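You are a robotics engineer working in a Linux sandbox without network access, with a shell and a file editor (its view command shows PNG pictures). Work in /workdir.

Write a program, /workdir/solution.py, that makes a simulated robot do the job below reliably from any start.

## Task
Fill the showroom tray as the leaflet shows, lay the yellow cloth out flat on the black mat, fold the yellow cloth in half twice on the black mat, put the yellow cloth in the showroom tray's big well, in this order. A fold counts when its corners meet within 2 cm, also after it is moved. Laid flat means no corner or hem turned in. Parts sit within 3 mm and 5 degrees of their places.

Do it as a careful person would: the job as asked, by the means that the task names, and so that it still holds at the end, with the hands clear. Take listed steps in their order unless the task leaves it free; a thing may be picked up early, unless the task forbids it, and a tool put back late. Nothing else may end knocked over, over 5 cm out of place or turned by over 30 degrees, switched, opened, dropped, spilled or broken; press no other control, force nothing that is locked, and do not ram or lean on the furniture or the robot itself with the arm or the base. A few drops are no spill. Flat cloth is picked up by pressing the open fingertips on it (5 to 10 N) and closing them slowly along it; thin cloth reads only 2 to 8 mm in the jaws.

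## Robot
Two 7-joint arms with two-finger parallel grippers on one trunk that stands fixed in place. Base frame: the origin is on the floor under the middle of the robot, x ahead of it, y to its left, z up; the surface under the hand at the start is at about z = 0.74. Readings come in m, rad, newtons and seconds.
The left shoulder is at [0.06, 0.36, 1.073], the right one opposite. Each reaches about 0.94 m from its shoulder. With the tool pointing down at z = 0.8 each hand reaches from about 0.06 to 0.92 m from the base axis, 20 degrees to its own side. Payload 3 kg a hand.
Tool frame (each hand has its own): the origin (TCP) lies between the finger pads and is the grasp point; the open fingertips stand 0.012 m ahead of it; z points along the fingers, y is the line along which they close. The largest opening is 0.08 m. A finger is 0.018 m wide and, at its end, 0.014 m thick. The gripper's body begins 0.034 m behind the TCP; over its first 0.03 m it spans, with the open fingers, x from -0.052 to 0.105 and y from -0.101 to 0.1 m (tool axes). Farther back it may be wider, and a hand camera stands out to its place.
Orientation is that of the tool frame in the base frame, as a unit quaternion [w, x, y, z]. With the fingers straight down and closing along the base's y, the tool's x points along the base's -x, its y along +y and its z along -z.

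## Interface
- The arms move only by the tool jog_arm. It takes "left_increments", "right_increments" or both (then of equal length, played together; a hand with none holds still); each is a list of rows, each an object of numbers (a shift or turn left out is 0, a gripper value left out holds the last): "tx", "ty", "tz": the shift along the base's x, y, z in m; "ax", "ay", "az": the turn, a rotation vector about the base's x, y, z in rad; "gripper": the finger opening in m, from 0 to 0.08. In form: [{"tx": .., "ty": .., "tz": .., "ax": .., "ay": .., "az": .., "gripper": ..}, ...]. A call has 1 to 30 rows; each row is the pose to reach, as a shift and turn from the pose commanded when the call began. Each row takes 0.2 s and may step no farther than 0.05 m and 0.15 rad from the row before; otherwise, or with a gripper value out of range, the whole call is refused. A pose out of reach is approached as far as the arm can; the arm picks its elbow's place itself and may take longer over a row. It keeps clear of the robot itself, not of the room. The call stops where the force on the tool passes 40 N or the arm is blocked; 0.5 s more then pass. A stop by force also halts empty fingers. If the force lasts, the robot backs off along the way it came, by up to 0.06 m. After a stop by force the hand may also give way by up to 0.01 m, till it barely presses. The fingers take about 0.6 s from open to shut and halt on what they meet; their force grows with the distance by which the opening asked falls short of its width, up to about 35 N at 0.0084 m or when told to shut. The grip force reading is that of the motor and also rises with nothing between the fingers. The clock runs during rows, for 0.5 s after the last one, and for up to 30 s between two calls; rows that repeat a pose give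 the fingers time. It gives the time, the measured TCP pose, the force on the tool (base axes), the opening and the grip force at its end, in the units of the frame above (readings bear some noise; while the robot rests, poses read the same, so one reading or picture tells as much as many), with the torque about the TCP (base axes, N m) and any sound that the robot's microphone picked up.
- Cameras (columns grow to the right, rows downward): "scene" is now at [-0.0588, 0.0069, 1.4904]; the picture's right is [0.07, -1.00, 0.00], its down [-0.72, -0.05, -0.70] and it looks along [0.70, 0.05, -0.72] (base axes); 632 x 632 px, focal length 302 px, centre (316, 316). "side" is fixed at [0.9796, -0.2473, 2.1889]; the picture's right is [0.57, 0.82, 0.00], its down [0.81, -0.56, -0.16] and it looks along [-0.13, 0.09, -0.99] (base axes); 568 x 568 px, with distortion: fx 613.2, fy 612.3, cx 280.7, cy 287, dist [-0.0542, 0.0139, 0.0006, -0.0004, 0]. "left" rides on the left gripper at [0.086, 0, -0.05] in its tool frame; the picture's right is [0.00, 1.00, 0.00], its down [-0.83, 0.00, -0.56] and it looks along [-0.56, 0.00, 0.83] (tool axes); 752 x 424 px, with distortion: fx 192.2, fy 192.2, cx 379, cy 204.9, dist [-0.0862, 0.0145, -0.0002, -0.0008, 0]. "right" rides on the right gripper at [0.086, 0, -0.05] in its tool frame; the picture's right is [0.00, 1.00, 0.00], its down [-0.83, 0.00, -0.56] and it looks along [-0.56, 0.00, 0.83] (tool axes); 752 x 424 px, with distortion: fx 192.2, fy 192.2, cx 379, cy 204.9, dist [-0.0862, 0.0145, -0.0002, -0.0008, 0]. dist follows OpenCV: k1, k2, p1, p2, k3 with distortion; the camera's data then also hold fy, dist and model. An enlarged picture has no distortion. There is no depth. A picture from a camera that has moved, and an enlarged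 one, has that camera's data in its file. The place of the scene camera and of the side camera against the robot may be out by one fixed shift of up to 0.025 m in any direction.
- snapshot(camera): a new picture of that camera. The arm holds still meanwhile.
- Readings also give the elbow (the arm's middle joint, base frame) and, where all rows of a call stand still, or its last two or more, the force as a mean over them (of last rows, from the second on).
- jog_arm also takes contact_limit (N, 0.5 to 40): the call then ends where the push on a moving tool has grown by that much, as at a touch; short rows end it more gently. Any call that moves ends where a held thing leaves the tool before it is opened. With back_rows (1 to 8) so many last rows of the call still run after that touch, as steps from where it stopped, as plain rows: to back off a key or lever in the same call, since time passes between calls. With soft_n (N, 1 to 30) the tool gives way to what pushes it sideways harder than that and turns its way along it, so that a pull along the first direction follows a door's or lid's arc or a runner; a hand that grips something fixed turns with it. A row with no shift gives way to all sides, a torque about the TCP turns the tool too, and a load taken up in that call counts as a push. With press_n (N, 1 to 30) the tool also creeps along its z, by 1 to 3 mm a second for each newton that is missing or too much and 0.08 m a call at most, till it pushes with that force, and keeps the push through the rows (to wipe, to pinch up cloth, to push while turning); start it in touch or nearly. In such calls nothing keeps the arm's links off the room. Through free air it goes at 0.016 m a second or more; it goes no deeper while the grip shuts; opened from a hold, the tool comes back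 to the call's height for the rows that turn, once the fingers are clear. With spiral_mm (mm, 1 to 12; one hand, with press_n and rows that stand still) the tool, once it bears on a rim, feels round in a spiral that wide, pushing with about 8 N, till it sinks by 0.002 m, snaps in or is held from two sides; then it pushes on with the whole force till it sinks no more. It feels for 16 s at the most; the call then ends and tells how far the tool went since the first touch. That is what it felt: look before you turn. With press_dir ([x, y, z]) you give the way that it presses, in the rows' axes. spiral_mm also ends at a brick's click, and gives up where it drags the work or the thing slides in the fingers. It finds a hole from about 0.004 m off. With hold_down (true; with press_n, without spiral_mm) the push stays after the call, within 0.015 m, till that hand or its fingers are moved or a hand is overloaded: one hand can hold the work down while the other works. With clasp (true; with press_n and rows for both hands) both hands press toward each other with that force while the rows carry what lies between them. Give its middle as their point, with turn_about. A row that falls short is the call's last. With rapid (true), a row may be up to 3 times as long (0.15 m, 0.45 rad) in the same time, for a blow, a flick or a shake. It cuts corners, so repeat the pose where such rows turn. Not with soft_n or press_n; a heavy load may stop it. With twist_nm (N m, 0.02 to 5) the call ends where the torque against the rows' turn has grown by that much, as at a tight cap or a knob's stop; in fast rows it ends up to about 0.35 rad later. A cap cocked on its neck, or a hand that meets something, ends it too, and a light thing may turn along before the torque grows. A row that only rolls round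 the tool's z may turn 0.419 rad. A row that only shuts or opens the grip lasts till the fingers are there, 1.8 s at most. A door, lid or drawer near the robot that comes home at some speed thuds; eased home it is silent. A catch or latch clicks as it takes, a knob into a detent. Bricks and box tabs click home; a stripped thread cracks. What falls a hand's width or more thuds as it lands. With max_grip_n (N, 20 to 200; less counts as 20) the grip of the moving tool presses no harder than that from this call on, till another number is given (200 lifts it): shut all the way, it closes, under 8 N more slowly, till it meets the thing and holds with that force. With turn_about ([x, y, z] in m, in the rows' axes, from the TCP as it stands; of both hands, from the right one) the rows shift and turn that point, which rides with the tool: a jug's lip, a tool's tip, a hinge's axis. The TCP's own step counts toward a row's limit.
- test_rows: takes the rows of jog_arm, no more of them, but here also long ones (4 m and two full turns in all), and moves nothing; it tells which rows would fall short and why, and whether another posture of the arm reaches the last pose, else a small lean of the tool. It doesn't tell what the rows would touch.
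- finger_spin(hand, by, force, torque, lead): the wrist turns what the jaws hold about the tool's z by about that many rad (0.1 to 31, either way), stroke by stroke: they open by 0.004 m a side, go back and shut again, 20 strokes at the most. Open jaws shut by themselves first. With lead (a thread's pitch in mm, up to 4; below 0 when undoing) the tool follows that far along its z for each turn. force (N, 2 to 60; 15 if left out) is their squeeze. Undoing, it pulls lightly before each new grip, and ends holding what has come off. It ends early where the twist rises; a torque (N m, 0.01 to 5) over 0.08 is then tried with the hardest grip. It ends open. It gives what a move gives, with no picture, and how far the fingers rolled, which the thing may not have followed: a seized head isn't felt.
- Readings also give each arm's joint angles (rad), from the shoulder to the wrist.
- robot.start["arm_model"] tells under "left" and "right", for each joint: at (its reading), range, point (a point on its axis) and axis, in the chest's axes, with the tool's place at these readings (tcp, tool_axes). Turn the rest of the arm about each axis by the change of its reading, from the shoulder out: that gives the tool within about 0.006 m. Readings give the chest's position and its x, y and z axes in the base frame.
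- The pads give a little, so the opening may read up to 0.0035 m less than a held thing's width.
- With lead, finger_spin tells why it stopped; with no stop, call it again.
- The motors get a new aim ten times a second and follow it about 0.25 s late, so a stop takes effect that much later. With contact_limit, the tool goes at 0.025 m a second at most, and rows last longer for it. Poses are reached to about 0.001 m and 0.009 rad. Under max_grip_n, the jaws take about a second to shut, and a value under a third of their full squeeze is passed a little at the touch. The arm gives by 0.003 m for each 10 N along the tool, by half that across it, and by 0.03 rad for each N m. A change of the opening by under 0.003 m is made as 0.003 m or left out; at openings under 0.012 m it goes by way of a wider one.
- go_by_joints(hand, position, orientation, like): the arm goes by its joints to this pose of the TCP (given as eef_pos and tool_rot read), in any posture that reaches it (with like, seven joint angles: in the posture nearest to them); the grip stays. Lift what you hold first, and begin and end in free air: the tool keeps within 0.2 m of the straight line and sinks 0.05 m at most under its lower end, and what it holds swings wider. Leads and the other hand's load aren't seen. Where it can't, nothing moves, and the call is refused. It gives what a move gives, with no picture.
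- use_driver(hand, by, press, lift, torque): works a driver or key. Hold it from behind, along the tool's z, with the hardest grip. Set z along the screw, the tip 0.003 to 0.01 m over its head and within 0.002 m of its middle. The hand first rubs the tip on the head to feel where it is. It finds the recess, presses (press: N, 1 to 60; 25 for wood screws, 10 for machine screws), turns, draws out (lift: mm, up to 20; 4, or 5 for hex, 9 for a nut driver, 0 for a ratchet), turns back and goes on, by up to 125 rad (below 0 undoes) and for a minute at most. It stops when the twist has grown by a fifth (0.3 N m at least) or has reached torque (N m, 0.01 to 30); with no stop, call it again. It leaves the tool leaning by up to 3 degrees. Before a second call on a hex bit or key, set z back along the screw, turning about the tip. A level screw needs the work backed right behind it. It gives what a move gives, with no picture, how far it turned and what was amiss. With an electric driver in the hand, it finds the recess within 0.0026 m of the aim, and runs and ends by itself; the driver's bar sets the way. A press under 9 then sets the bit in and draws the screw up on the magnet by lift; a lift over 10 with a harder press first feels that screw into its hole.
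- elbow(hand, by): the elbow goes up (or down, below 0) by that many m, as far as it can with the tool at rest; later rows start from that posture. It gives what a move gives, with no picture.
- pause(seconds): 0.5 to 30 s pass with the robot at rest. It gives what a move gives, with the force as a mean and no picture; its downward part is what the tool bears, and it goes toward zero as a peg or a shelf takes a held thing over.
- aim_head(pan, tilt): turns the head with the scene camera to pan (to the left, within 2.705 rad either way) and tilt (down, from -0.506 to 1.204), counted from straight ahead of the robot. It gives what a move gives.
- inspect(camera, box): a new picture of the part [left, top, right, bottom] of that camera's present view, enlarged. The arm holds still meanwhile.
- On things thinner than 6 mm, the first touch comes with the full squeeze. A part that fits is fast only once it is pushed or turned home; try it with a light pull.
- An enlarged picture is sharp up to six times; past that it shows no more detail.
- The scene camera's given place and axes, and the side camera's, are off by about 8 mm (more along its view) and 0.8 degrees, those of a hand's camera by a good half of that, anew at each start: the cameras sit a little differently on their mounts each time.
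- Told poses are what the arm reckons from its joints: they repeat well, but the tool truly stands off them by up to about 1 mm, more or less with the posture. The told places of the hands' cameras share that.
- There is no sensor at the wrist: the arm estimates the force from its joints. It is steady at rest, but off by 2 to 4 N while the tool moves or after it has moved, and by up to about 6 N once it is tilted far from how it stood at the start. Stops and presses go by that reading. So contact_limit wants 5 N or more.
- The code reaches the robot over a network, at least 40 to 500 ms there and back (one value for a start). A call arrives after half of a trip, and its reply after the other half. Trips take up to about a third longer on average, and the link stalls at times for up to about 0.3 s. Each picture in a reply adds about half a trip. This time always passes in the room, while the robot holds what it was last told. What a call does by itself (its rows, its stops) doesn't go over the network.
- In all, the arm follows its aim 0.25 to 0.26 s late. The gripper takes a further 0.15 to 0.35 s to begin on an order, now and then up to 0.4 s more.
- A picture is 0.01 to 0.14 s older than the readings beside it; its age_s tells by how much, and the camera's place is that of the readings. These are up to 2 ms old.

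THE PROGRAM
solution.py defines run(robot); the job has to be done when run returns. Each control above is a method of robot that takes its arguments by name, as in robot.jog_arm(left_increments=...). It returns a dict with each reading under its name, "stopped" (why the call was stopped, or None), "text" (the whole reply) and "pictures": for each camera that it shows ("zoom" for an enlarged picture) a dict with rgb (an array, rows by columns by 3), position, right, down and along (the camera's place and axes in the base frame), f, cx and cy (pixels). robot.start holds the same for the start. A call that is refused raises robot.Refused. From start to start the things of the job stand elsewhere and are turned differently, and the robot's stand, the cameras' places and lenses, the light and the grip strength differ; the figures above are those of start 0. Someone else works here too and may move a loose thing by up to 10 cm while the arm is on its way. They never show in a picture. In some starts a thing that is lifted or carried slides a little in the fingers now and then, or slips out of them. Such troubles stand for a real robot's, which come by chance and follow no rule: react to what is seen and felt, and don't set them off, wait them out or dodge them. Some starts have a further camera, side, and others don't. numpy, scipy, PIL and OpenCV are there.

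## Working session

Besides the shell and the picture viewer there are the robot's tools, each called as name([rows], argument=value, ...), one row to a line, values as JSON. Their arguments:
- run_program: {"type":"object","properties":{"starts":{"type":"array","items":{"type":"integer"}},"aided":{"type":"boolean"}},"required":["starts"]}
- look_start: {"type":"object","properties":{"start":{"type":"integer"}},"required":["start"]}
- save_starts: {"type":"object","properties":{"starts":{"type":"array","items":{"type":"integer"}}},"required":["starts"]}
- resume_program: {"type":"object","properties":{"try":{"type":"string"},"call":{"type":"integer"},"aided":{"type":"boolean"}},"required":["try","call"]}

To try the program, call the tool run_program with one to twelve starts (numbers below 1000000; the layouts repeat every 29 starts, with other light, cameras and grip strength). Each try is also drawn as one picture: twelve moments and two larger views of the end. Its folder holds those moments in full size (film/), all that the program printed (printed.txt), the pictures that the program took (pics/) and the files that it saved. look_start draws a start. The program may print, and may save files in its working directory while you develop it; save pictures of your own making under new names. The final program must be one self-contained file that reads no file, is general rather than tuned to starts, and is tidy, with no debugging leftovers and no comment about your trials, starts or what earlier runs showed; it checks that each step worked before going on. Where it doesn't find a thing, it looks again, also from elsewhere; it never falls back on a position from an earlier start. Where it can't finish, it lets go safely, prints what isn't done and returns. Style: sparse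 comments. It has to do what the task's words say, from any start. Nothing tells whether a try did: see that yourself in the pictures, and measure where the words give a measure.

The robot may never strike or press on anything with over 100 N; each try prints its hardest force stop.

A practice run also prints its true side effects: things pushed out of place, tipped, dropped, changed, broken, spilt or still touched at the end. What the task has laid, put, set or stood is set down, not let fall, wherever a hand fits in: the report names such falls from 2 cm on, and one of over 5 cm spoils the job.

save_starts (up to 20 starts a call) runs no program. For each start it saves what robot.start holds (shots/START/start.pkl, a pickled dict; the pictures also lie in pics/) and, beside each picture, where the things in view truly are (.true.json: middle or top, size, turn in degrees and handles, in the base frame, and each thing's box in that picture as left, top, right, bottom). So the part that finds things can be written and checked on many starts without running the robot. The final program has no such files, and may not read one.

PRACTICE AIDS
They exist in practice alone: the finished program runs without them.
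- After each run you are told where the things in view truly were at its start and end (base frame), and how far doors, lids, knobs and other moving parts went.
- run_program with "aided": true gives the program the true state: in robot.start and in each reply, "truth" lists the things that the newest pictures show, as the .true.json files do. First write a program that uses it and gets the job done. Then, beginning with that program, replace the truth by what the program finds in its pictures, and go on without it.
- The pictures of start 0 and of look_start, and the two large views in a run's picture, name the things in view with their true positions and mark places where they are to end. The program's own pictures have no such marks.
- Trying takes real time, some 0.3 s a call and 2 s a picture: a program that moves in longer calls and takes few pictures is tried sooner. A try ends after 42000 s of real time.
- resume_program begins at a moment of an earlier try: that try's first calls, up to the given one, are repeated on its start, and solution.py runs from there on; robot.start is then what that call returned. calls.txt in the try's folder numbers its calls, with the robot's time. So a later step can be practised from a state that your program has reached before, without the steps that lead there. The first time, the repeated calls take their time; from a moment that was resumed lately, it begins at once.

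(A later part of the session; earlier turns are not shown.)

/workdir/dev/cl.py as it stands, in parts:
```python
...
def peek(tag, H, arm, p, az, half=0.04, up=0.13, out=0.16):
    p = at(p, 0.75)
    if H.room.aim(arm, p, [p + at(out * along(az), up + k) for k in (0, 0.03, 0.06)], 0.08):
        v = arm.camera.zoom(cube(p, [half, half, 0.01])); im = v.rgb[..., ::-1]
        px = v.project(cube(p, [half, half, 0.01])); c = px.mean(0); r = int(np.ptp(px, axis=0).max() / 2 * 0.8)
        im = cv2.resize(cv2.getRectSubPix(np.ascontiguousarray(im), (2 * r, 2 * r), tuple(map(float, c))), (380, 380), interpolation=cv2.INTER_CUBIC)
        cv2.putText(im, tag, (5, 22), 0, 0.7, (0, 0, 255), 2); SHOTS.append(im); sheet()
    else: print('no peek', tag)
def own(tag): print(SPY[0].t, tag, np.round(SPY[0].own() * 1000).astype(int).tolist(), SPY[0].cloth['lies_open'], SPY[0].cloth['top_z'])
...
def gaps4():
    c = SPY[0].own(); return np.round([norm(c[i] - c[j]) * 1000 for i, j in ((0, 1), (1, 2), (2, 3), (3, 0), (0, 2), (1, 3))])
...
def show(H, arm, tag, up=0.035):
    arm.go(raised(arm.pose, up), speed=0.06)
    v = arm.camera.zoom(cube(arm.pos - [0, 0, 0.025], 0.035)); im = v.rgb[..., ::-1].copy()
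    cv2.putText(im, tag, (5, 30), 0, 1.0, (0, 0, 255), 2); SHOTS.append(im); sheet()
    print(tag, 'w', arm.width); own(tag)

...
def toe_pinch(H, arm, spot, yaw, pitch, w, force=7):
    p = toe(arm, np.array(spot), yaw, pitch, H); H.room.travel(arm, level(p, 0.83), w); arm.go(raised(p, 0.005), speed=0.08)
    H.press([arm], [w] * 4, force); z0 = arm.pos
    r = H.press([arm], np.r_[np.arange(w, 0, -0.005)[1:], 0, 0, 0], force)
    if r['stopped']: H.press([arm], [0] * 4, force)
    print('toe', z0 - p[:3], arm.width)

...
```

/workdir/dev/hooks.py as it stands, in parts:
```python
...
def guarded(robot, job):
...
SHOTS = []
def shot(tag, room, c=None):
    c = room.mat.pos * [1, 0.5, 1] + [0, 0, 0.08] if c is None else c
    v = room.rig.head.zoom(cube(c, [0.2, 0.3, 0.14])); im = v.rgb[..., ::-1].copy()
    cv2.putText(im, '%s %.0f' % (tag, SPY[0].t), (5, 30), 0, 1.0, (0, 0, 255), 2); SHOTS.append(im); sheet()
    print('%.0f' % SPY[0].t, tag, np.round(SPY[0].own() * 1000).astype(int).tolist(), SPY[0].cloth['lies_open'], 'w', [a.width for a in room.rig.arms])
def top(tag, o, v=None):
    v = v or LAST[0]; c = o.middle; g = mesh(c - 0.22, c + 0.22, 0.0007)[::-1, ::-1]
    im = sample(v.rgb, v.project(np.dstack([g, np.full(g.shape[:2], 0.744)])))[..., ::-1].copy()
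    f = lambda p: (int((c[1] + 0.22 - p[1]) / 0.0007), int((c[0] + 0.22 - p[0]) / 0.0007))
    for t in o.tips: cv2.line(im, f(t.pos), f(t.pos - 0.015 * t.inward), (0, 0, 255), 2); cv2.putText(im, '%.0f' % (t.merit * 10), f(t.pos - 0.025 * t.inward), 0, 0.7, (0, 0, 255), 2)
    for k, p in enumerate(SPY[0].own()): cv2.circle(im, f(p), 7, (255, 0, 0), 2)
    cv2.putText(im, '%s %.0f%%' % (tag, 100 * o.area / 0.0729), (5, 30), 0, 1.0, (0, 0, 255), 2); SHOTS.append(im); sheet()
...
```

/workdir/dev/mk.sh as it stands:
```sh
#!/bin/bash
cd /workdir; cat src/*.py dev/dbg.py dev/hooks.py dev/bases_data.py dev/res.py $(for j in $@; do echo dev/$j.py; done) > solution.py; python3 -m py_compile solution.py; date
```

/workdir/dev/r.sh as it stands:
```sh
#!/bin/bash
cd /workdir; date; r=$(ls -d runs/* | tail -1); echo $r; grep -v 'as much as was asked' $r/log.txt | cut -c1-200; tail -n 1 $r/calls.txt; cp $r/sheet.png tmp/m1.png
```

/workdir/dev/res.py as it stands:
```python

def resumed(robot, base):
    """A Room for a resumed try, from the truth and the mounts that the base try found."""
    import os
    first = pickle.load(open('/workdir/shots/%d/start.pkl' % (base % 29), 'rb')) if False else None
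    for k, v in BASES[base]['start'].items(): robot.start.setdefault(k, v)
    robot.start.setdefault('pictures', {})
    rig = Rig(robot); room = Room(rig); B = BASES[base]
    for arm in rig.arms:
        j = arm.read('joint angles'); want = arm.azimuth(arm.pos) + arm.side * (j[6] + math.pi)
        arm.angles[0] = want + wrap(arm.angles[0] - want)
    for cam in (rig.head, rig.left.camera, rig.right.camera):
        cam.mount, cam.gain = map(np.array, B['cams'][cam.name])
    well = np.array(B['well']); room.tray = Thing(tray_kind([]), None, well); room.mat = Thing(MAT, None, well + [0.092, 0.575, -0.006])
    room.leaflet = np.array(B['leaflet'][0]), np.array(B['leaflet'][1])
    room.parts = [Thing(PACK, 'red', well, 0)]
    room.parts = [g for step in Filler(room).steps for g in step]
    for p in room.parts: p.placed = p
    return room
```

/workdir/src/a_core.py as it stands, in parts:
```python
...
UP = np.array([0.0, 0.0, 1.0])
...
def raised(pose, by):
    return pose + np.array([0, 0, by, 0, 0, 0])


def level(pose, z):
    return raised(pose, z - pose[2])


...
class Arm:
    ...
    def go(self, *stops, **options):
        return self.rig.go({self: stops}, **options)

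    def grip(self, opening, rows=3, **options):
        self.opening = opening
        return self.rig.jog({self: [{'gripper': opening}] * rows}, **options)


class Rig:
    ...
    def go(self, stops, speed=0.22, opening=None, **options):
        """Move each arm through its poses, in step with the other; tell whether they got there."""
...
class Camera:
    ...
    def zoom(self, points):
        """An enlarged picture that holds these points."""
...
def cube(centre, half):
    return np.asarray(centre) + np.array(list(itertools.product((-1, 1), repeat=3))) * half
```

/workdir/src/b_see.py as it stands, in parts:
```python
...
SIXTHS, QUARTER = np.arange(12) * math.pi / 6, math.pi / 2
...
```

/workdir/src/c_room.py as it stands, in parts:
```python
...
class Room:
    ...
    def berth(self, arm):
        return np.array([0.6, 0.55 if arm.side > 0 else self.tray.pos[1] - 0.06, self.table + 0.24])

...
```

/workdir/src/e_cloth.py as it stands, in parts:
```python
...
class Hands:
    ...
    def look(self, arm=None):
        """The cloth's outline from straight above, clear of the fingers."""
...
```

View /workdir/tmp/m1.png

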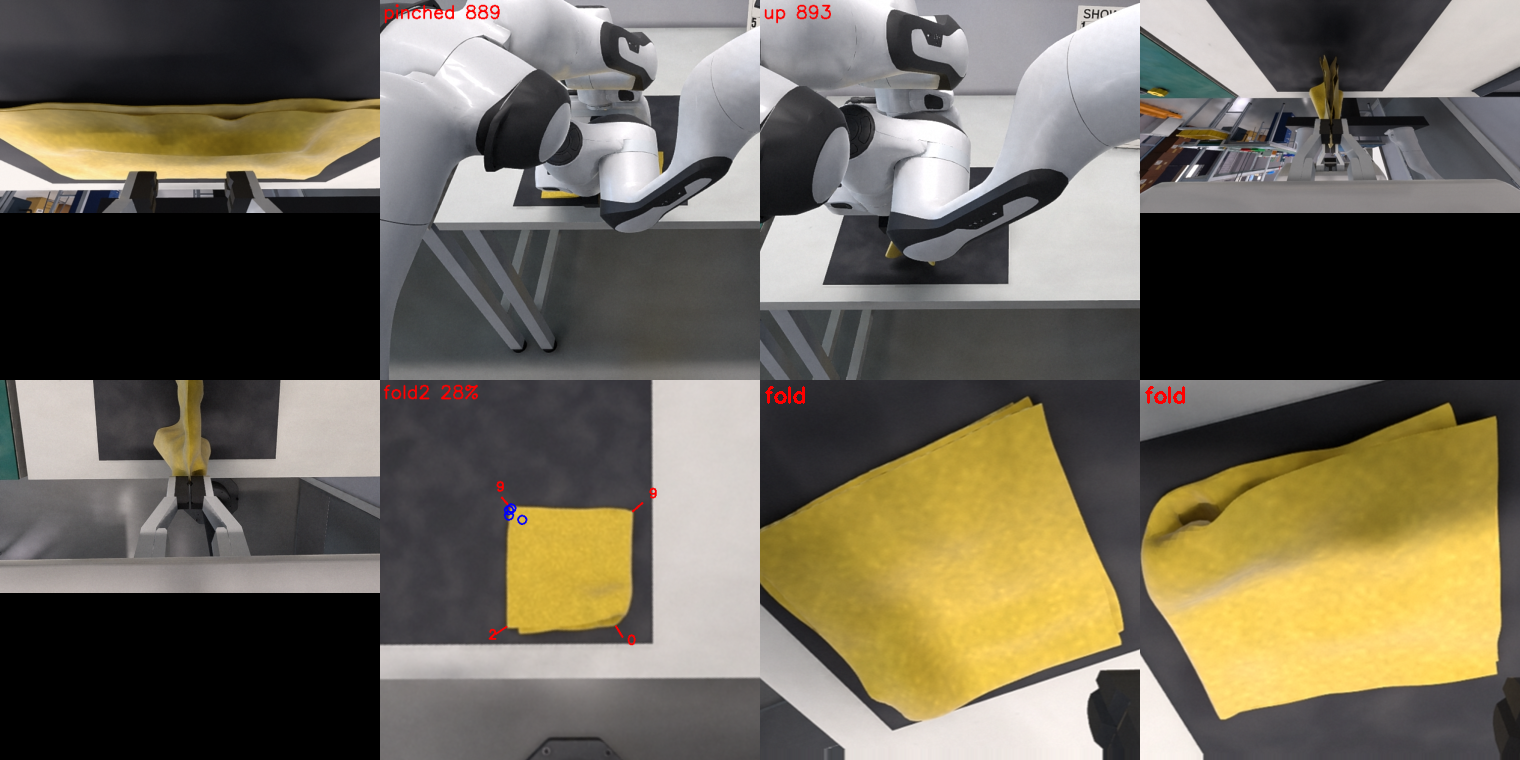

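```bash
cd /workdir && cat >> dev/cl.py <<'EOF'

def stow(H, length=0.175):
    room, R = H.room, H.rig.right; p = R.pose; well = room.tray.pos
    R.go(level(p, 0.742 + length + 0.06), speed=0.1); shot('hang', room, R.pos - [0, 0, 0.05]); print(gaps4(), R.width)
    SHOTS.append(R.camera.zoom(cube(R.pos - [0, 0, 0.05], 0.09)).rgb[..., ::-1].copy())
    d = np.array([-1, 1, 0]) / 2 ** 0.5; end = well + d * (0.095 - (0.19 - length)); ang = p[3:] - [QUARTER, 0, 0]
    q = lambda s, z: np.r_[end - d * s + z * UP, ang]
    print(R.go(q(length + 0.015, length + 0.05), speed=0.15)); print(gaps4())
    print(R.go(q(length + 0.01, length + 0.015), q(0.04, 0.04), q(0, 0.02), speed=0.08))
    R.grip(0.025, rows=4); R.go(raised(R.pose, 0.02), raised(R.pose, 0.1), speed=0.1)
    H.where = well[:2]; o = H.look(R); top('well', o); own('well'); print(gaps4()); peek('well', H, R, well[:2], 2.5, 0.1)
EOF
cat > dev/c20.py <<'EOF'

def job(robot):
    room = resumed(robot, 75); rig = room.rig; L, R = rig.arms; H = Hands(room); H.where = np.array([0.64, 0.11])
    L.go(np.r_[room.berth(L), L.angles[0], 0, 0])
    toe_pinch(H, R, np.array([0.571, 0.043]) + 0.01, math.pi / 4, 0.3, 0.06, 5); show(H, R, 'corner', 0.02)
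    stow(H)
def run(robot): guarded(robot, job)
EOF
dev/mk.sh cl c20
```

```text
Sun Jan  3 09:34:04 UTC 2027
```

resume_program(try="041_start75", call=412, aided=true)

```text
start 75: the program ran to its end; ended at 990 s after 22 calls; force stops 0; side effects: none; picture: runs/042_start75/film.png
truly, at the start (base frame, m): small cleaner bottle middle [0.906, -0.16, 0.78], turned 15.0 degrees; round watch charger middle [0.638, -0.015, 0.746], turned 114.0 degrees; green watch head middle [0.669, -0.243, 0.745], turned -82.0 degrees; green strap pack middle [0.615, -0.084, 0.772], turned -110.0 degrees; round watch charger middle [0.79, -0.057, 0.746], turned -72.0 degrees; purple watch head middle [0.83, -0.139, 0.745], turned -172.0 degrees; purple strap pack middle [0.732, -0.094, 0.772], turned -59.0 degrees; round watch charger middle [0.678, -0.112, 0.746], turned 176.0 degrees; orange watch head middle [0.752, -0.18, 0.745], turned 63.0 degrees; orange strap pack middle [0.901, -0.097, 0.772], turned 146.0 degrees; round watch charger middle [0.559, -0.076, 0.746], turned 95.0 degrees; red watch head middle [0.679, -0.18, 0.745], turned -171.0 degrees; red strap pack middle [0.826, -0.207, 0.772], turned -38.0 degrees; yellow cloth middle [0.728, 0.203, 0.759], its own corners [[0.746, 0.3, 0.743], [0.713, 0.228, 0.743], [0.667, 0.086, 0.743], [0.656, 0.227, 0.747]], 27% lying open; black mat top [0.73, 0.19, 0.742], turned -90.0 degrees; showroom tray's big well top [0.638, -0.385, 0.748], turned -90.0 degrees
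truly, at the end (base frame, m): small cleaner bottle middle [0.848, -0.526, 0.788], turned 0.0 degrees; round watch charger middle [0.848, -0.324, 0.754], turned 158.0 degrees; green watch head middle [0.77, -0.332, 0.753], turned -90.0 degrees; green strap pack middle [0.574, -0.52, 0.78], turned -91.0 degrees; round watch charger middle [0.848, -0.425, 0.754], turned -101.0 degrees; purple watch head middle [0.769, -0.395, 0.753], turned -90.0 degrees; purple strap pack middle [0.618, -0.521, 0.78], turned -90.0 degrees; round watch charger middle [0.848, -0.474, 0.754], turned -48.0 degrees; orange watch head middle [0.77, -0.457, 0.753], turned -90.0 degrees; orange strap pack middle [0.662, -0.521, 0.78], turned 90.0 degrees; round watch charger middle [0.848, -0.375, 0.754], turned 94.0 degrees; red watch head middle [0.77, -0.518, 0.753], turned -90.0 degrees; red strap pack middle [0.706, -0.521, 0.78], turned -90.0 degrees; yellow cloth middle [0.627, -0.374, 0.757], its own corners [[0.692, -0.431, 0.757], [0.695, -0.435, 0.75], [0.692, -0.443, 0.75], [0.692, -0.432, 0.752]], 24% lying open; black mat top [0.73, 0.19, 0.742], turned -90.0 degrees; showroom tray's big well top [0.638, -0.385, 0.748], turned -90.0 degrees
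None
```

```bash
cd /workdir && dev/r.sh
```

```text
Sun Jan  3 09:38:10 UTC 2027
runs/042_start75
toe [ 0.0005 -0.0007 -0.0002] 0.0049
corner w 0.0027
954.4 corner [[694, 167, 748], [691, 157, 743], [691, 171, 743], [692, 171, 744]] 0.21 0.799
959 hang [[637, 97, 855], [619, 99, 838], [623, 81, 842], [634, 92, 849]] 0.11 w [0.0797, 0.0027]
[25. 19. 17.  8. 25. 20.] 0.0027
True
[26. 18. 16.  9. 25. 20.]
True
979.8 well [[692, -431, 757], [695, -435, 750], [692, -443, 750], [692, -432, 752]] 0.24 0.79
[ 9.  9. 11.  5. 14.  5.]
434 989.8 s inspect
```

View /workdir/tmp/m1.png

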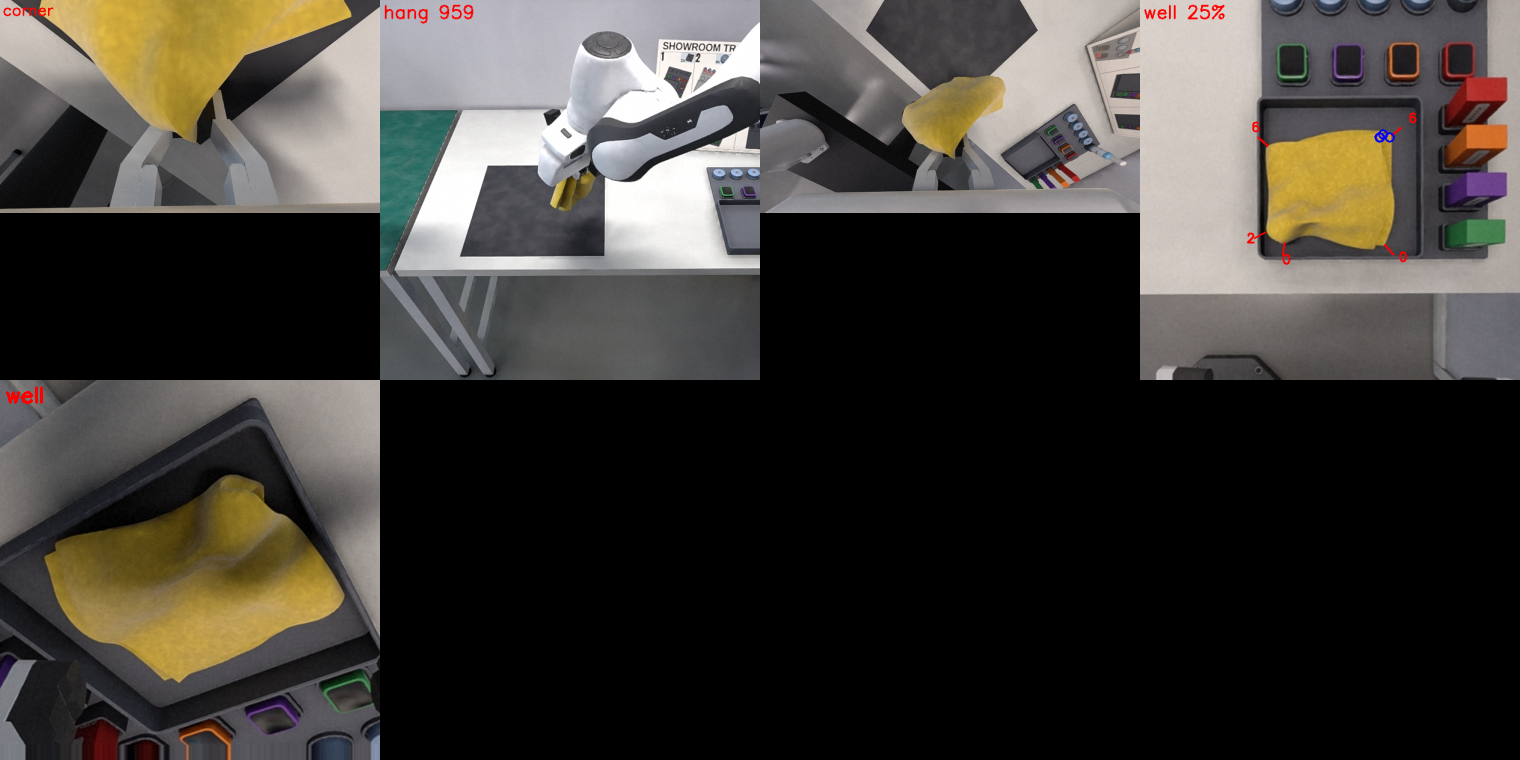

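```bash
cd /workdir && sed -n 1,75p src/b_see.py && grep -n "^def \|^class \|^[A-Z_, ]* = " src/b_see.py | sed -n 1,80p
```

```text
# ---------------------------------------------------------------- colours

# hue, hue tolerance, and the saturations over which a pixel comes to count
COLOURS = {'red': (0, 11, 0.2, 0.5), 'orange': (25, 12, 0.2, 0.55), 'yellow': (50, 13, 0.2, 0.5),
           'green': (130, 35, 0.14, 0.42), 'purple': (272, 24, 0.18, 0.45),
           'blue': (216, 33, 0.03, 0.14), 'sky': (203, 33, 0.03, 0.14)}


def ramp(v, low, high):
    return np.clip((v - low) / (high - low), 0, 1)


def balance(view):
    """Take the camera's colour cast from the bright, nearly grey parts of a wide picture."""
    rgb = cv2.blur(view.rgb, (5, 5))[::3, ::3].reshape(-1, 3).astype(float)
    top = rgb.max(1)
    grey = rgb[(np.ptp(rgb, axis=1) < 0.22 * top) & (top < 250)]
    grey = grey[grey.sum(1) >= np.percentile(grey.sum(1), 60)]
    view.camera.gain = 1 / np.median(grey / grey.mean(1, keepdims=True), axis=0)


def tint(view, colour):
    """How plainly each pixel shows that colour, from 0 to 1."""
    if 'hsv' not in view.tints:
        rgb = cv2.GaussianBlur(view.rgb.astype(np.float32), (0, 0), 0.6) * (view.camera.gain / 255)
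        view.tints['hsv'] = cv2.split(cv2.cvtColor(rgb.astype(np.float32), cv2.COLOR_RGB2HSV))
    if colour not in view.tints:
        h, s, v = view.tints['hsv']
        if colour == 'dark':
            plain = -0.6 * np.log(v + 0.03)
        else:
            hue, spread, low, high = COLOURS[colour]
            near = ramp(np.abs(wrap(h - hue, 360)), 1.3 * spread, 0.7 * spread)
            pale = colour in ('blue', 'sky')
            plain = ramp(near * s * v, low, high) if pale else near * ramp(s, low, high) * ramp(v, 0.07, 0.16)
        view.tints[colour] = plain.astype(np.float32)
    return view.tints[colour]


def sample(image, pixels):
    pixels = np.asarray(pixels, np.float32)
    flat = pixels.reshape(-1, pixels.shape[-2], 2)
    values = cv2.remap(image, flat[..., 0], flat[..., 1], cv2.INTER_LINEAR, borderMode=cv2.BORDER_REPLICATE)
    return values.reshape(pixels.shape[:-1] + image.shape[2:])


# ---------------------------------------------------------------- shapes

def outline(hx, hy, radius):
    turns = np.linspace(0, math.pi / 2, 9 if radius else 1)
    return np.array([np.array([hx - radius, hy - radius]) * sign + radius * along(t + k * math.pi / 2)
                     for k, sign in enumerate(((1, 1), (-1, 1), (-1, -1), (1, -1))) for t in turns])


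def solid(hx, hy, radius, levels, centre=(0, 0)):
    """Corner points of a convex solid, from its outline and (height, inset) pairs."""
    return np.array([at(p + centre, z) for z, inset in levels
                     for p in outline(hx - inset, hy - inset, max(radius - inset, 0))])


def rim_distance(xy, half, radius):
    """Signed distance from a rounded rectangle about the origin."""
    q = np.abs(xy) - (np.asarray(half)[:2] - radius)
    return np.linalg.norm(np.maximum(q, 0), axis=-1) + np.minimum(q.max(-1), 0) - radius


def skin(half, radius):
    """Points over the surface of an upright prism."""
    loop = outline(half[0], half[1], radius)
    loop = np.r_[loop, loop[:1]]
    run = np.r_[0, np.cumsum(np.linalg.norm(np.diff(loop, axis=0), axis=1))]
    steps = np.r_[np.arange(0, run[-1], 0.005), run[:-1] if not radius else []]
    rim = np.stack([np.interp(steps, run, loop[:, k]) for k in range(2)], -1)
6:COLOURS = {'red': (0, 11, 0.2, 0.5), 'orange': (25, 12, 0.2, 0.55), 'yellow': (50, 13, 0.2, 0.5),
11:def ramp(v, low, high):
15:def balance(view):
24:def tint(view, colour):
42:def sample(image, pixels):
51:def outline(hx, hy, radius):
57:def solid(hx, hy, radius, levels, centre=(0, 0)):
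63:def rim_distance(xy, half, radius):
69:def skin(half, radius):
80:class Kind:
91:def disc(radius, levels):
95:PACK_BODY = solid(0.019, 0.011, 0.0018, [(-0.032, 0.001), (-0.031, 0), (0.031, 0), (0.032, 0.001)])
96:WATCH_BODY = solid(0.0159, 0.0189, 0.0075, [(-0.0055, 0.0005), (-0.005, 0), (0.004, 0), (0.0055, 0.001)])
97:WATCH_FACE = solid(0.0139, 0.0169, 0.0055, [(0.0055, 0)])
98:CHARGER_BODY = disc(0.0168, [(-0.0065, 0.0005), (-0.006, 0), (0.006, 0), (0.0065, 0.0005)])
99:CHARGER_DOT = disc(0.0044, [(0.0065, 0)])
100:BOTTLE_FOOT = disc(0.0139, [(-0.04, 0.001), (-0.039, 0), (-0.026, 0)])
101:BOTTLE_LABEL = disc(0.0142, [(-0.026, 0), (0.003, 0)])
102:BOTTLE_SHOULDER = disc(0.0139, [(0.003, 0), (0.012, 0), (0.015, 0.002), (0.018, 0.006)])
103:BOTTLE_CAP = disc(0.0095, [(0.018, 0), (0.038, 0), (0.04, 0.002)])
105:PACK = Kind('strap pack', (0.019, 0.011, 0.032), 0, [PACK_BODY], [(PACK_BODY, None, 1, [])])
106:WATCH = Kind('watch head', (0.016, 0.019, 0.0055), 0.0075, [WATCH_BODY],
108:CHARGER = Kind('charger', (0.017, 0.017, 0.0065), 0.017, [CHARGER_BODY],
110:BOTTLE = Kind('bottle', (0.014, 0.014, 0.04), 0.014, [np.r_[BOTTLE_FOOT, BOTTLE_SHOULDER], BOTTLE_CAP],
113:SIXTHS, QUARTER = np.arange(12) * math.pi / 6, math.pi / 2
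115:POSTURES = {PACK: [(tip, SIXTHS[:6], 0) for tip in ((0, 0, 0), (QUARTER, 0, 0), (0, QUARTER, 0))],
119:ORDER = ('red', 'orange', 'purple', 'green')
120:POCKETS = {colour: np.array([0.132, -0.133 + 0.062 * k]) for k, colour in enumerate(ORDER)}
121:SLOTS = {colour: np.array([0.068 - 0.044 * k, -0.1355]) for k, colour in enumerate(ORDER)}
122:RINGS = [np.array([0.21, 0.06 - 0.05 * k]) for k in range(5)]
123:TRAY_FLOOR, PLATE_MIDDLE, PLATE_HALF = 0.008, np.array([0.0815, -0.04]), (0.1685, 0.128)
124:FLOORS = {colour: (solid(0.015, 0.012, 0, [(0, 0)], POCKETS[colour]), colour, 1, []) for colour in ORDER}
125:PLATE = (solid(*PLATE_HALF, 0, [(-TRAY_FLOOR, 0), (0, 0)], PLATE_MIDDLE), 'dark', 1,
127:MAT = Kind('mat', (0.18, 0.18, 0), 0, [], [(solid(0.18, 0.18, 0, [(0, 0)]), 'dark', 1, [])])
130:def tray_kind(edges):
134:class Thing:
162:def finger(opening, side):
169:PALM = cube([-0.009, 0, -0.08], [0.043, 0.101, 0.046])
170:LENS = cube([0.068, 0, -0.06], [0.037, 0.028, 0.026])
173:def paint(mask, view, points, grow=0):
180:def hand_mask(view):
198:def hidden_mask(view, thing, others):
210:def find_edges(view, thing, others, reach):
250:ON_TABLE = np.array([0.02, 0.02, 3e-5, 1e-4, 1e-4, 0.3])
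251:UPRIGHT = np.array([0.02, 0.02, 0.01, 1e-4, 1e-4, 0.3])
252:FIXED = np.full(6, 1e-4)
255:def fit(things, views, others=(), play=ON_TABLE, frame=np.eye(3), cameras=(), reaches=(0.005, 0.003, 0.002, 0.001)):
297:def find_tray(view, table, kind):
317:def mesh(low, high, cell):
321:def find_mat(views, tray, table):
334:def find_parts(kind, colour, views, floor, box, others=(), count=1):
385:def label_up(views, pack):
397:def calibrate(camera, views, parts, floor):
410:def button_side(view, watch, others):
423:def find_leaflet(views, tray, table):
```

```bash
cd /workdir && ls && ls src dev && wc -l src/*.py dev/*.py && cat src/a_core.py
```

```text
__pycache__
dev
pics
runs
shots
solution.py
src
start0
tmp
dev:
base.py
bases.py
bases_data.py
c1.py
c10.py
c11.py
c12.py
c13.py
c14.py
c15.py
c16.py
c17.py
c18.py
c19.py
c2.py
c20.py
c3.py
c4.py
c5.py
c6.py
c7.py
c8.py
c9.py
cl.py
crop.py
dbg.py
e1.py
e10.py
e2.py
e3.py
e4.py
e5.py
e6.py
e7.py
e8.py
e9.py
exp.py
heaps.py
hooks.py
last.sh
m_fall.py
m_tray.py
mk.sh
mont.py
off.py
r.sh
res.py
summ.py
t1.py
t10.py
t11.py
t12.py
t13.py
t14.py
t15.py
t16.py
t17.py
t18.py
t19.py
t2.py
t20.py
t21.py
t22.py
t3.py
t4.py
t5.py
t6.py
t7.py
t8.py
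t9.py
truth.py
vw.py

src:
a_core.py
b_see.py
c_room.py
d_tray.py
e_cloth.py
f_main.py
   323 src/a_core.py
   442 src/b_see.py
   306 src/c_room.py
   444 src/d_tray.py
   115 src/e_cloth.py
    13 src/f_main.py
    69 dev/base.py
    12 dev/bases.py
     2 dev/bases_data.py
    30 dev/c1.py
     9 dev/c10.py
     8 dev/c11.py
    12 dev/c12.py
     7 dev/c13.py
     9 dev/c14.py
     8 dev/c15.py
    12 dev/c16.py
    15 dev/c17.py
    10 dev/c18.py
     8 dev/c19.py
    45 dev/c2.py
     7 dev/c20.py
    37 dev/c3.py
     8 dev/c4.py
    12 dev/c5.py
    33 dev/c6.py
    16 dev/c7.py
    13 dev/c8.py
     7 dev/c9.py
   243 dev/cl.py
     7 dev/crop.py
    36 dev/dbg.py
    48 dev/e1.py
    26 dev/e10.py
    34 dev/e2.py
    26 dev/e3.py
    28 dev/e4.py
    10 dev/e5.py
    24 dev/e6.py
    21 dev/e7.py
    30 dev/e8.py
    26 dev/e9.py
    15 dev/exp.py
    17 dev/heaps.py
    68 dev/hooks.py
    23 dev/m_fall.py
    11 dev/m_tray.py
    15 dev/mont.py
    32 dev/off.py
    19 dev/res.py
    10 dev/summ.py
    50 dev/t1.py
    16 dev/t10.py
    24 dev/t11.py
    14 dev/t12.py
    14 dev/t13.py
    10 dev/t14.py
    12 dev/t15.py
    13 dev/t16.py
    23 dev/t17.py
    21 dev/t18.py
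    44 dev/t19.py
    16 dev/t2.py
    13 dev/t20.py
    14 dev/t21.py
    10 dev/t22.py
    33 dev/t3.py
    26 dev/t4.py
    30 dev/t5.py
    15 dev/t6.py
    25 dev/t7.py
    15 dev/t8.py
    11 dev/t9.py
     7 dev/truth.py
     9 dev/vw.py
  3266 total
"""Fill the showroom tray, lay the cloth flat, fold it twice and put it in the big well."""
import collections
import copy
import itertools
import math

import cv2
import numpy as np
from scipy import ndimage, optimize
from scipy.spatial.transform import Rotation

UP = np.array([0.0, 0.0, 1.0])
TIP = 0.012


class Trouble(Exception):
    """A step failed and could not be made good."""


def norm(v):
    return float(np.linalg.norm(v))


def unit(v):
    return np.asarray(v, float) / max(norm(v), 1e-12)


def wrap(a, period=2 * math.pi):
    return (a + period / 2) % period - period / 2


def heading(v):
    return math.atan2(v[1], v[0])


def along(a):
    return np.array([math.cos(a), math.sin(a)])


def perp(v):
    return np.array([-v[1], v[0]])


def at(xy, z):
    return np.array([xy[0], xy[1], z], float)


def lattice(*axes):
    return np.array(list(itertools.product(*axes)), float)


def rot_z(a):
    c, s = math.cos(a), math.sin(a)
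    return np.array([[c, -s, 0], [s, c, 0], [0, 0, 1.0]])


def rot_vec(v):
    return cv2.Rodrigues(np.asarray(v, float))[0]


def tool_rot(angles):
    """Yaw of the camera side, pitch of the fingers toward that side, roll along the jaws."""
    euler = np.reshape(angles, (-1, 3)) * [1, -1, 1] + [0, 0, math.pi]
    return Rotation.from_euler('ZYX', euler).as_matrix().reshape(*np.shape(angles), 3)


def row_count(change, speed):
    return max(1, math.ceil(max(norm(change[:3]) / (0.2 * speed), np.abs(change[3:]).sum() / 0.135)))


def raised(pose, by):
    return pose + np.array([0, 0, by, 0, 0, 0])


def level(pose, z):
    return raised(pose, z - pose[2])


def tool_angles(rot, near_yaw):
    yaw = math.atan2(rot[1, 0], rot[0, 0])
    return np.array([near_yaw + wrap(yaw - near_yaw), math.asin(np.clip(rot[2, 0], -1, 1)),
                     math.atan2(-rot[2, 1], -rot[2, 2])])


# ---------------------------------------------------------------- arms

class Arm:
    def __init__(self, rig, name):
        self.rig, self.name = rig, name
        self.side = 1 if name == 'left' else -1
        model = rig.robot.start['arm_model'][name]
        points = np.array(model['point'])
        self.shoulder = points[0] + rig.robot.start['chest position']
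        self.stretch = norm(points[3] - points[0]) + norm(points[4] - points[3])
        tool_z = np.array(model['tool_axes'])[:, 2]
        hand = np.array(model['tcp']) - points[5]
        self.hand_length = abs(float(hand @ tool_z))
        self.hand_offset = math.sqrt(hand @ hand - self.hand_length ** 2)
        self.angles = np.array([self.side * math.pi, 0, 0])
        self.opening = 0.08

    def read(self, key):
        return self.rig.last[f'{self.name}_{key}']

    @property
    def pos(self):
        return np.array(self.read('eef_pos'))

    @property
    def rot(self):
        w, x, y, z = self.read('tool_rot')
        return Rotation.from_quat([x, y, z, w]).as_matrix()

    @property
    def width(self):
        return self.read('grip_width')

    @property
    def pose(self):
        return np.r_[self.pos, self.angles]

    @property
    def lost(self):
        """Whether the last move ended because the held thing left this hand."""
        reason = self.rig.last['stopped'] or ''
        return 'left the tool' in reason and f'{self.name} hand' in reason

    def azimuth(self, p):
        out = np.asarray(p)[..., :2] - self.shoulder[:2]
        return np.arctan2(out[..., 1], out[..., 0])

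    def wrist(self, poses):
        axis = tool_rot(poses[..., 3:])[..., 2]
        back = poses[..., :3] - self.hand_length * axis
        out = back - self.shoulder
        out = out - (out * axis).sum(-1, keepdims=True) * axis
        return back - self.hand_offset * out / np.linalg.norm(out, axis=-1, keepdims=True)

    def slack(self, poses):
        """Reach to spare at these poses (position and angles), in m; below 0 also past the wrist's range."""
        poses = np.asarray(poses, float)
        turn = self.side * (poses[..., 3] - self.azimuth(poses))
        spare = self.stretch - np.linalg.norm(self.wrist(poses) - self.shoulder, axis=-1)
        return np.where((turn < -0.35) | (turn > 5.0), -1.0, spare)

    def unwrap(self, poses):
        """The same poses, their yaws turned into the wrist's range."""
        poses = np.array(poses, float)
        azimuth = self.azimuth(poses)
        poses[..., 3] = azimuth + self.side * ((self.side * (poses[..., 3] - azimuth) + 0.8) % (2 * math.pi) - 0.8)
        return poses

    def settle(self, pose):
        """Go to a pose in free air by the joints, into the plain elbow-up posture."""
        p, angles, azimuth = pose[:3], pose[3:], self.azimuth(pose)
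        x, y, z, w = Rotation.from_matrix(tool_rot(angles)).as_quat()
        like = [-self.side * azimuth, 0.6, 0, 1.6, 0, 1.0, self.side * (angles[0] - azimuth) - math.pi]
        reply = self.rig.robot.go_by_joints(hand=self.name, position=[float(v) for v in p],
                                            orientation=[w, x, y, z], like=[float(v) for v in like])
        self.angles = np.array(angles, float)
        self.rig.note(reply)

    def go(self, *stops, **options):
        return self.rig.go({self: stops}, **options)

    def grip(self, opening, rows=3, **options):
        self.opening = opening
        return self.rig.jog({self: [{'gripper': opening}] * rows}, **options)


class Rig:
    def __init__(self, robot):
        self.robot = robot
        self.last = robot.start
        self.left, self.right = Arm(self, 'left'), Arm(self, 'right')
        self.arms = (self.left, self.right)
        self.note(robot.start)
        self.head = Camera(self, 'scene')
        for arm in self.arms:
            arm.camera = Camera(self, arm.name, arm)

    def note(self, reply):
        self.last = reply
        for arm in self.arms:
            arm.angles = tool_angles(arm.rot, arm.angles[0])
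        return reply

    def other(self, arm):
        return self.left if arm is self.right else self.right

    def jog(self, rows, **options):
        return self.note(self.robot.jog_arm(**{f'{a.name}_increments': r for a, r in rows.items()}, **options))

    def pause(self, seconds):
        self.note(self.robot.pause(seconds=seconds))

    def go(self, stops, speed=0.22, opening=None, **options):
        """Move each arm through its poses, in step with the other; tell whether they got there."""
        path = {arm: [arm.pose] for arm in stops}
        for ends in zip(*stops.values()):
            count = max(row_count(end - path[arm][-1], speed) for arm, end in zip(stops, ends))
            for arm, end in zip(stops, ends):
                path[arm] += list(np.linspace(path[arm][-1], end, count + 1)[1:])
        total = len(next(iter(path.values()))) - 1
        done = 0
        while done < total:
            count = min(30, total - done)
            while any(abs(path[a][done + k][3] - path[a][done][3]) > 2.6 for a in path for k in range(count + 1)):
                count -= 1
            rows = {arm: self.rows(arm, path[arm][done:done + count + 1], opening) for arm in path}
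            reply = self.jog(rows, **options)
            if reply['stopped'] or 'out of reach' in reply['text']:
                return False
            done += count
        return True

    @staticmethod
    def rows(arm, poses, opening):
        p0, r0 = arm.pos, arm.rot
        shift_lag = poses[0][:3] - p0
        turn_lag = Rotation.from_matrix(tool_rot(poses[0][3:]) @ r0.T).as_rotvec()
        if opening is not None:
            arm.opening = opening
        rows = []
        for k, pose in enumerate(poses[1:], 1):
            caught = min(1.0, k * 0.004 / max(norm(shift_lag), 1e-9), k * 0.01 / max(norm(turn_lag), 1e-9))
            shift = pose[:3] - p0 - (1 - caught) * shift_lag
            turn = Rotation.from_matrix(tool_rot(pose[3:]) @ r0.T @ rot_vec((caught - 1) * turn_lag)).as_rotvec()
            row = dict(zip(('tx', 'ty', 'tz', 'ax', 'ay', 'az'), map(float, np.r_[shift, turn])))
            if opening is not None:
                row['gripper'] = float(opening)
            rows.append(row)
        return rows


# ---------------------------------------------------------------- cameras

class View:
    """One picture; its camera's told place is corrected by that camera's mount error."""

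    def __init__(self, data, camera):
        self.rgb, self.camera = data['rgb'], camera
        self.told_pos = np.array(data['position'], float)
        u, _, vt = np.linalg.svd(np.array([data['right'], data['down'], data['along']], float).T)
        self.told_rot = u @ vt
        self.focal = np.array([data['f'], data.get('fy', data['f'])])
        self.centre = np.array([data['cx'], data['cy']]) - 0.5
        self.dist = np.array(data['dist'], float) if 'dist' in data else None
        self.size = np.array(self.rgb.shape[1::-1])
        self.hands = {arm.name: (arm.pos, arm.rot, arm.width) for arm in camera.rig.arms}
        self.tints = {}

    def pose(self):
        mount = self.camera.mount
        return self.told_pos + self.told_rot @ mount[:3], self.told_rot @ rot_vec(mount[3:])

    @property
    def eye(self):
        return self.pose()[0]

    def project(self, points):
        pos, rot = self.pose()
        q = (np.asarray(points, float) - pos) @ rot
        xy = q[..., :2] / np.maximum(q[..., 2:], 1e-3)
        if self.dist is not None:
            k1, k2, p1, p2, k3 = self.dist
            x, y = xy[..., 0], xy[..., 1]
            r2 = x * x + y * y
            k = 1 + r2 * (k1 + r2 * (k2 + r2 * k3))
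            xy = np.stack([x * k + 2 * p1 * x * y + p2 * (r2 + 2 * x * x),
                           y * k + p1 * (r2 + 2 * y * y) + 2 * p2 * x * y], -1)
        return xy * self.focal + self.centre

    def rays(self, pixels):
        pixels = np.asarray(pixels, float)
        xy = ((pixels - self.centre) / self.focal).reshape(-1, 1, 2)
        if self.dist is not None:
            xy = cv2.undistortPointsIter(xy, np.eye(3), self.dist, None, None,
                                         (cv2.TERM_CRITERIA_COUNT, 30, 0))
        return (np.c_[xy.reshape(-1, 2), np.ones(len(xy))] @ self.pose()[1].T).reshape(*pixels.shape[:-1], 3)

    def on_plane(self, pixels, z):
        pos, rays = self.eye, self.rays(pixels)
        return pos + rays * (z - pos[2]) / rays[..., 2:]

    def sees(self, pixels, margin=0):
        return np.all((pixels >= margin) & (pixels <= self.size - 1 - margin), -1)


class Camera:
    def __init__(self, rig, name, arm=None):
        self.rig, self.name, self.arm = rig, name, arm
        self.mount = np.zeros(6)
        self.gain = np.ones(3)
        pictures = rig.robot.start['pictures']
        self.whole = View(pictures[name], self) if name in pictures else None

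    def snap(self):
        self.whole = View(self.rig.robot.snapshot(camera=self.name)['pictures'][self.name], self)
        return self.whole

    def expected(self):
        """The last whole view, moved to where the camera is now."""
        view = copy.copy(self.whole or self.snap())
        if self.arm:
            pos, rot, _ = view.hands[self.name]
            turn = self.arm.rot @ rot.T
            view.told_pos, view.told_rot = self.arm.pos + turn @ (view.told_pos - pos), turn @ view.told_rot
        return view

    def zoom(self, points):
        """An enlarged picture that holds these points."""
        view = self.expected()
        pixels = np.clip(view.project(np.reshape(points, (-1, 3))), 0, view.size)
        half = np.maximum(np.ptp(pixels, axis=0) / 2, view.size / 14)
        middle = np.clip((pixels.max(0) + pixels.min(0)) / 2, view.size / 14, view.size * 13 / 14)
        box = np.r_[np.maximum(middle - half, 0), np.minimum(middle + half, view.size)]
        reply = self.rig.robot.inspect(camera=self.name, box=[int(v) for v in box])
        return View(reply['pictures']['zoom'], self)


def cube(centre, half):
    return np.asarray(centre) + np.array(list(itertools.product((-1, 1), repeat=3))) * half
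```

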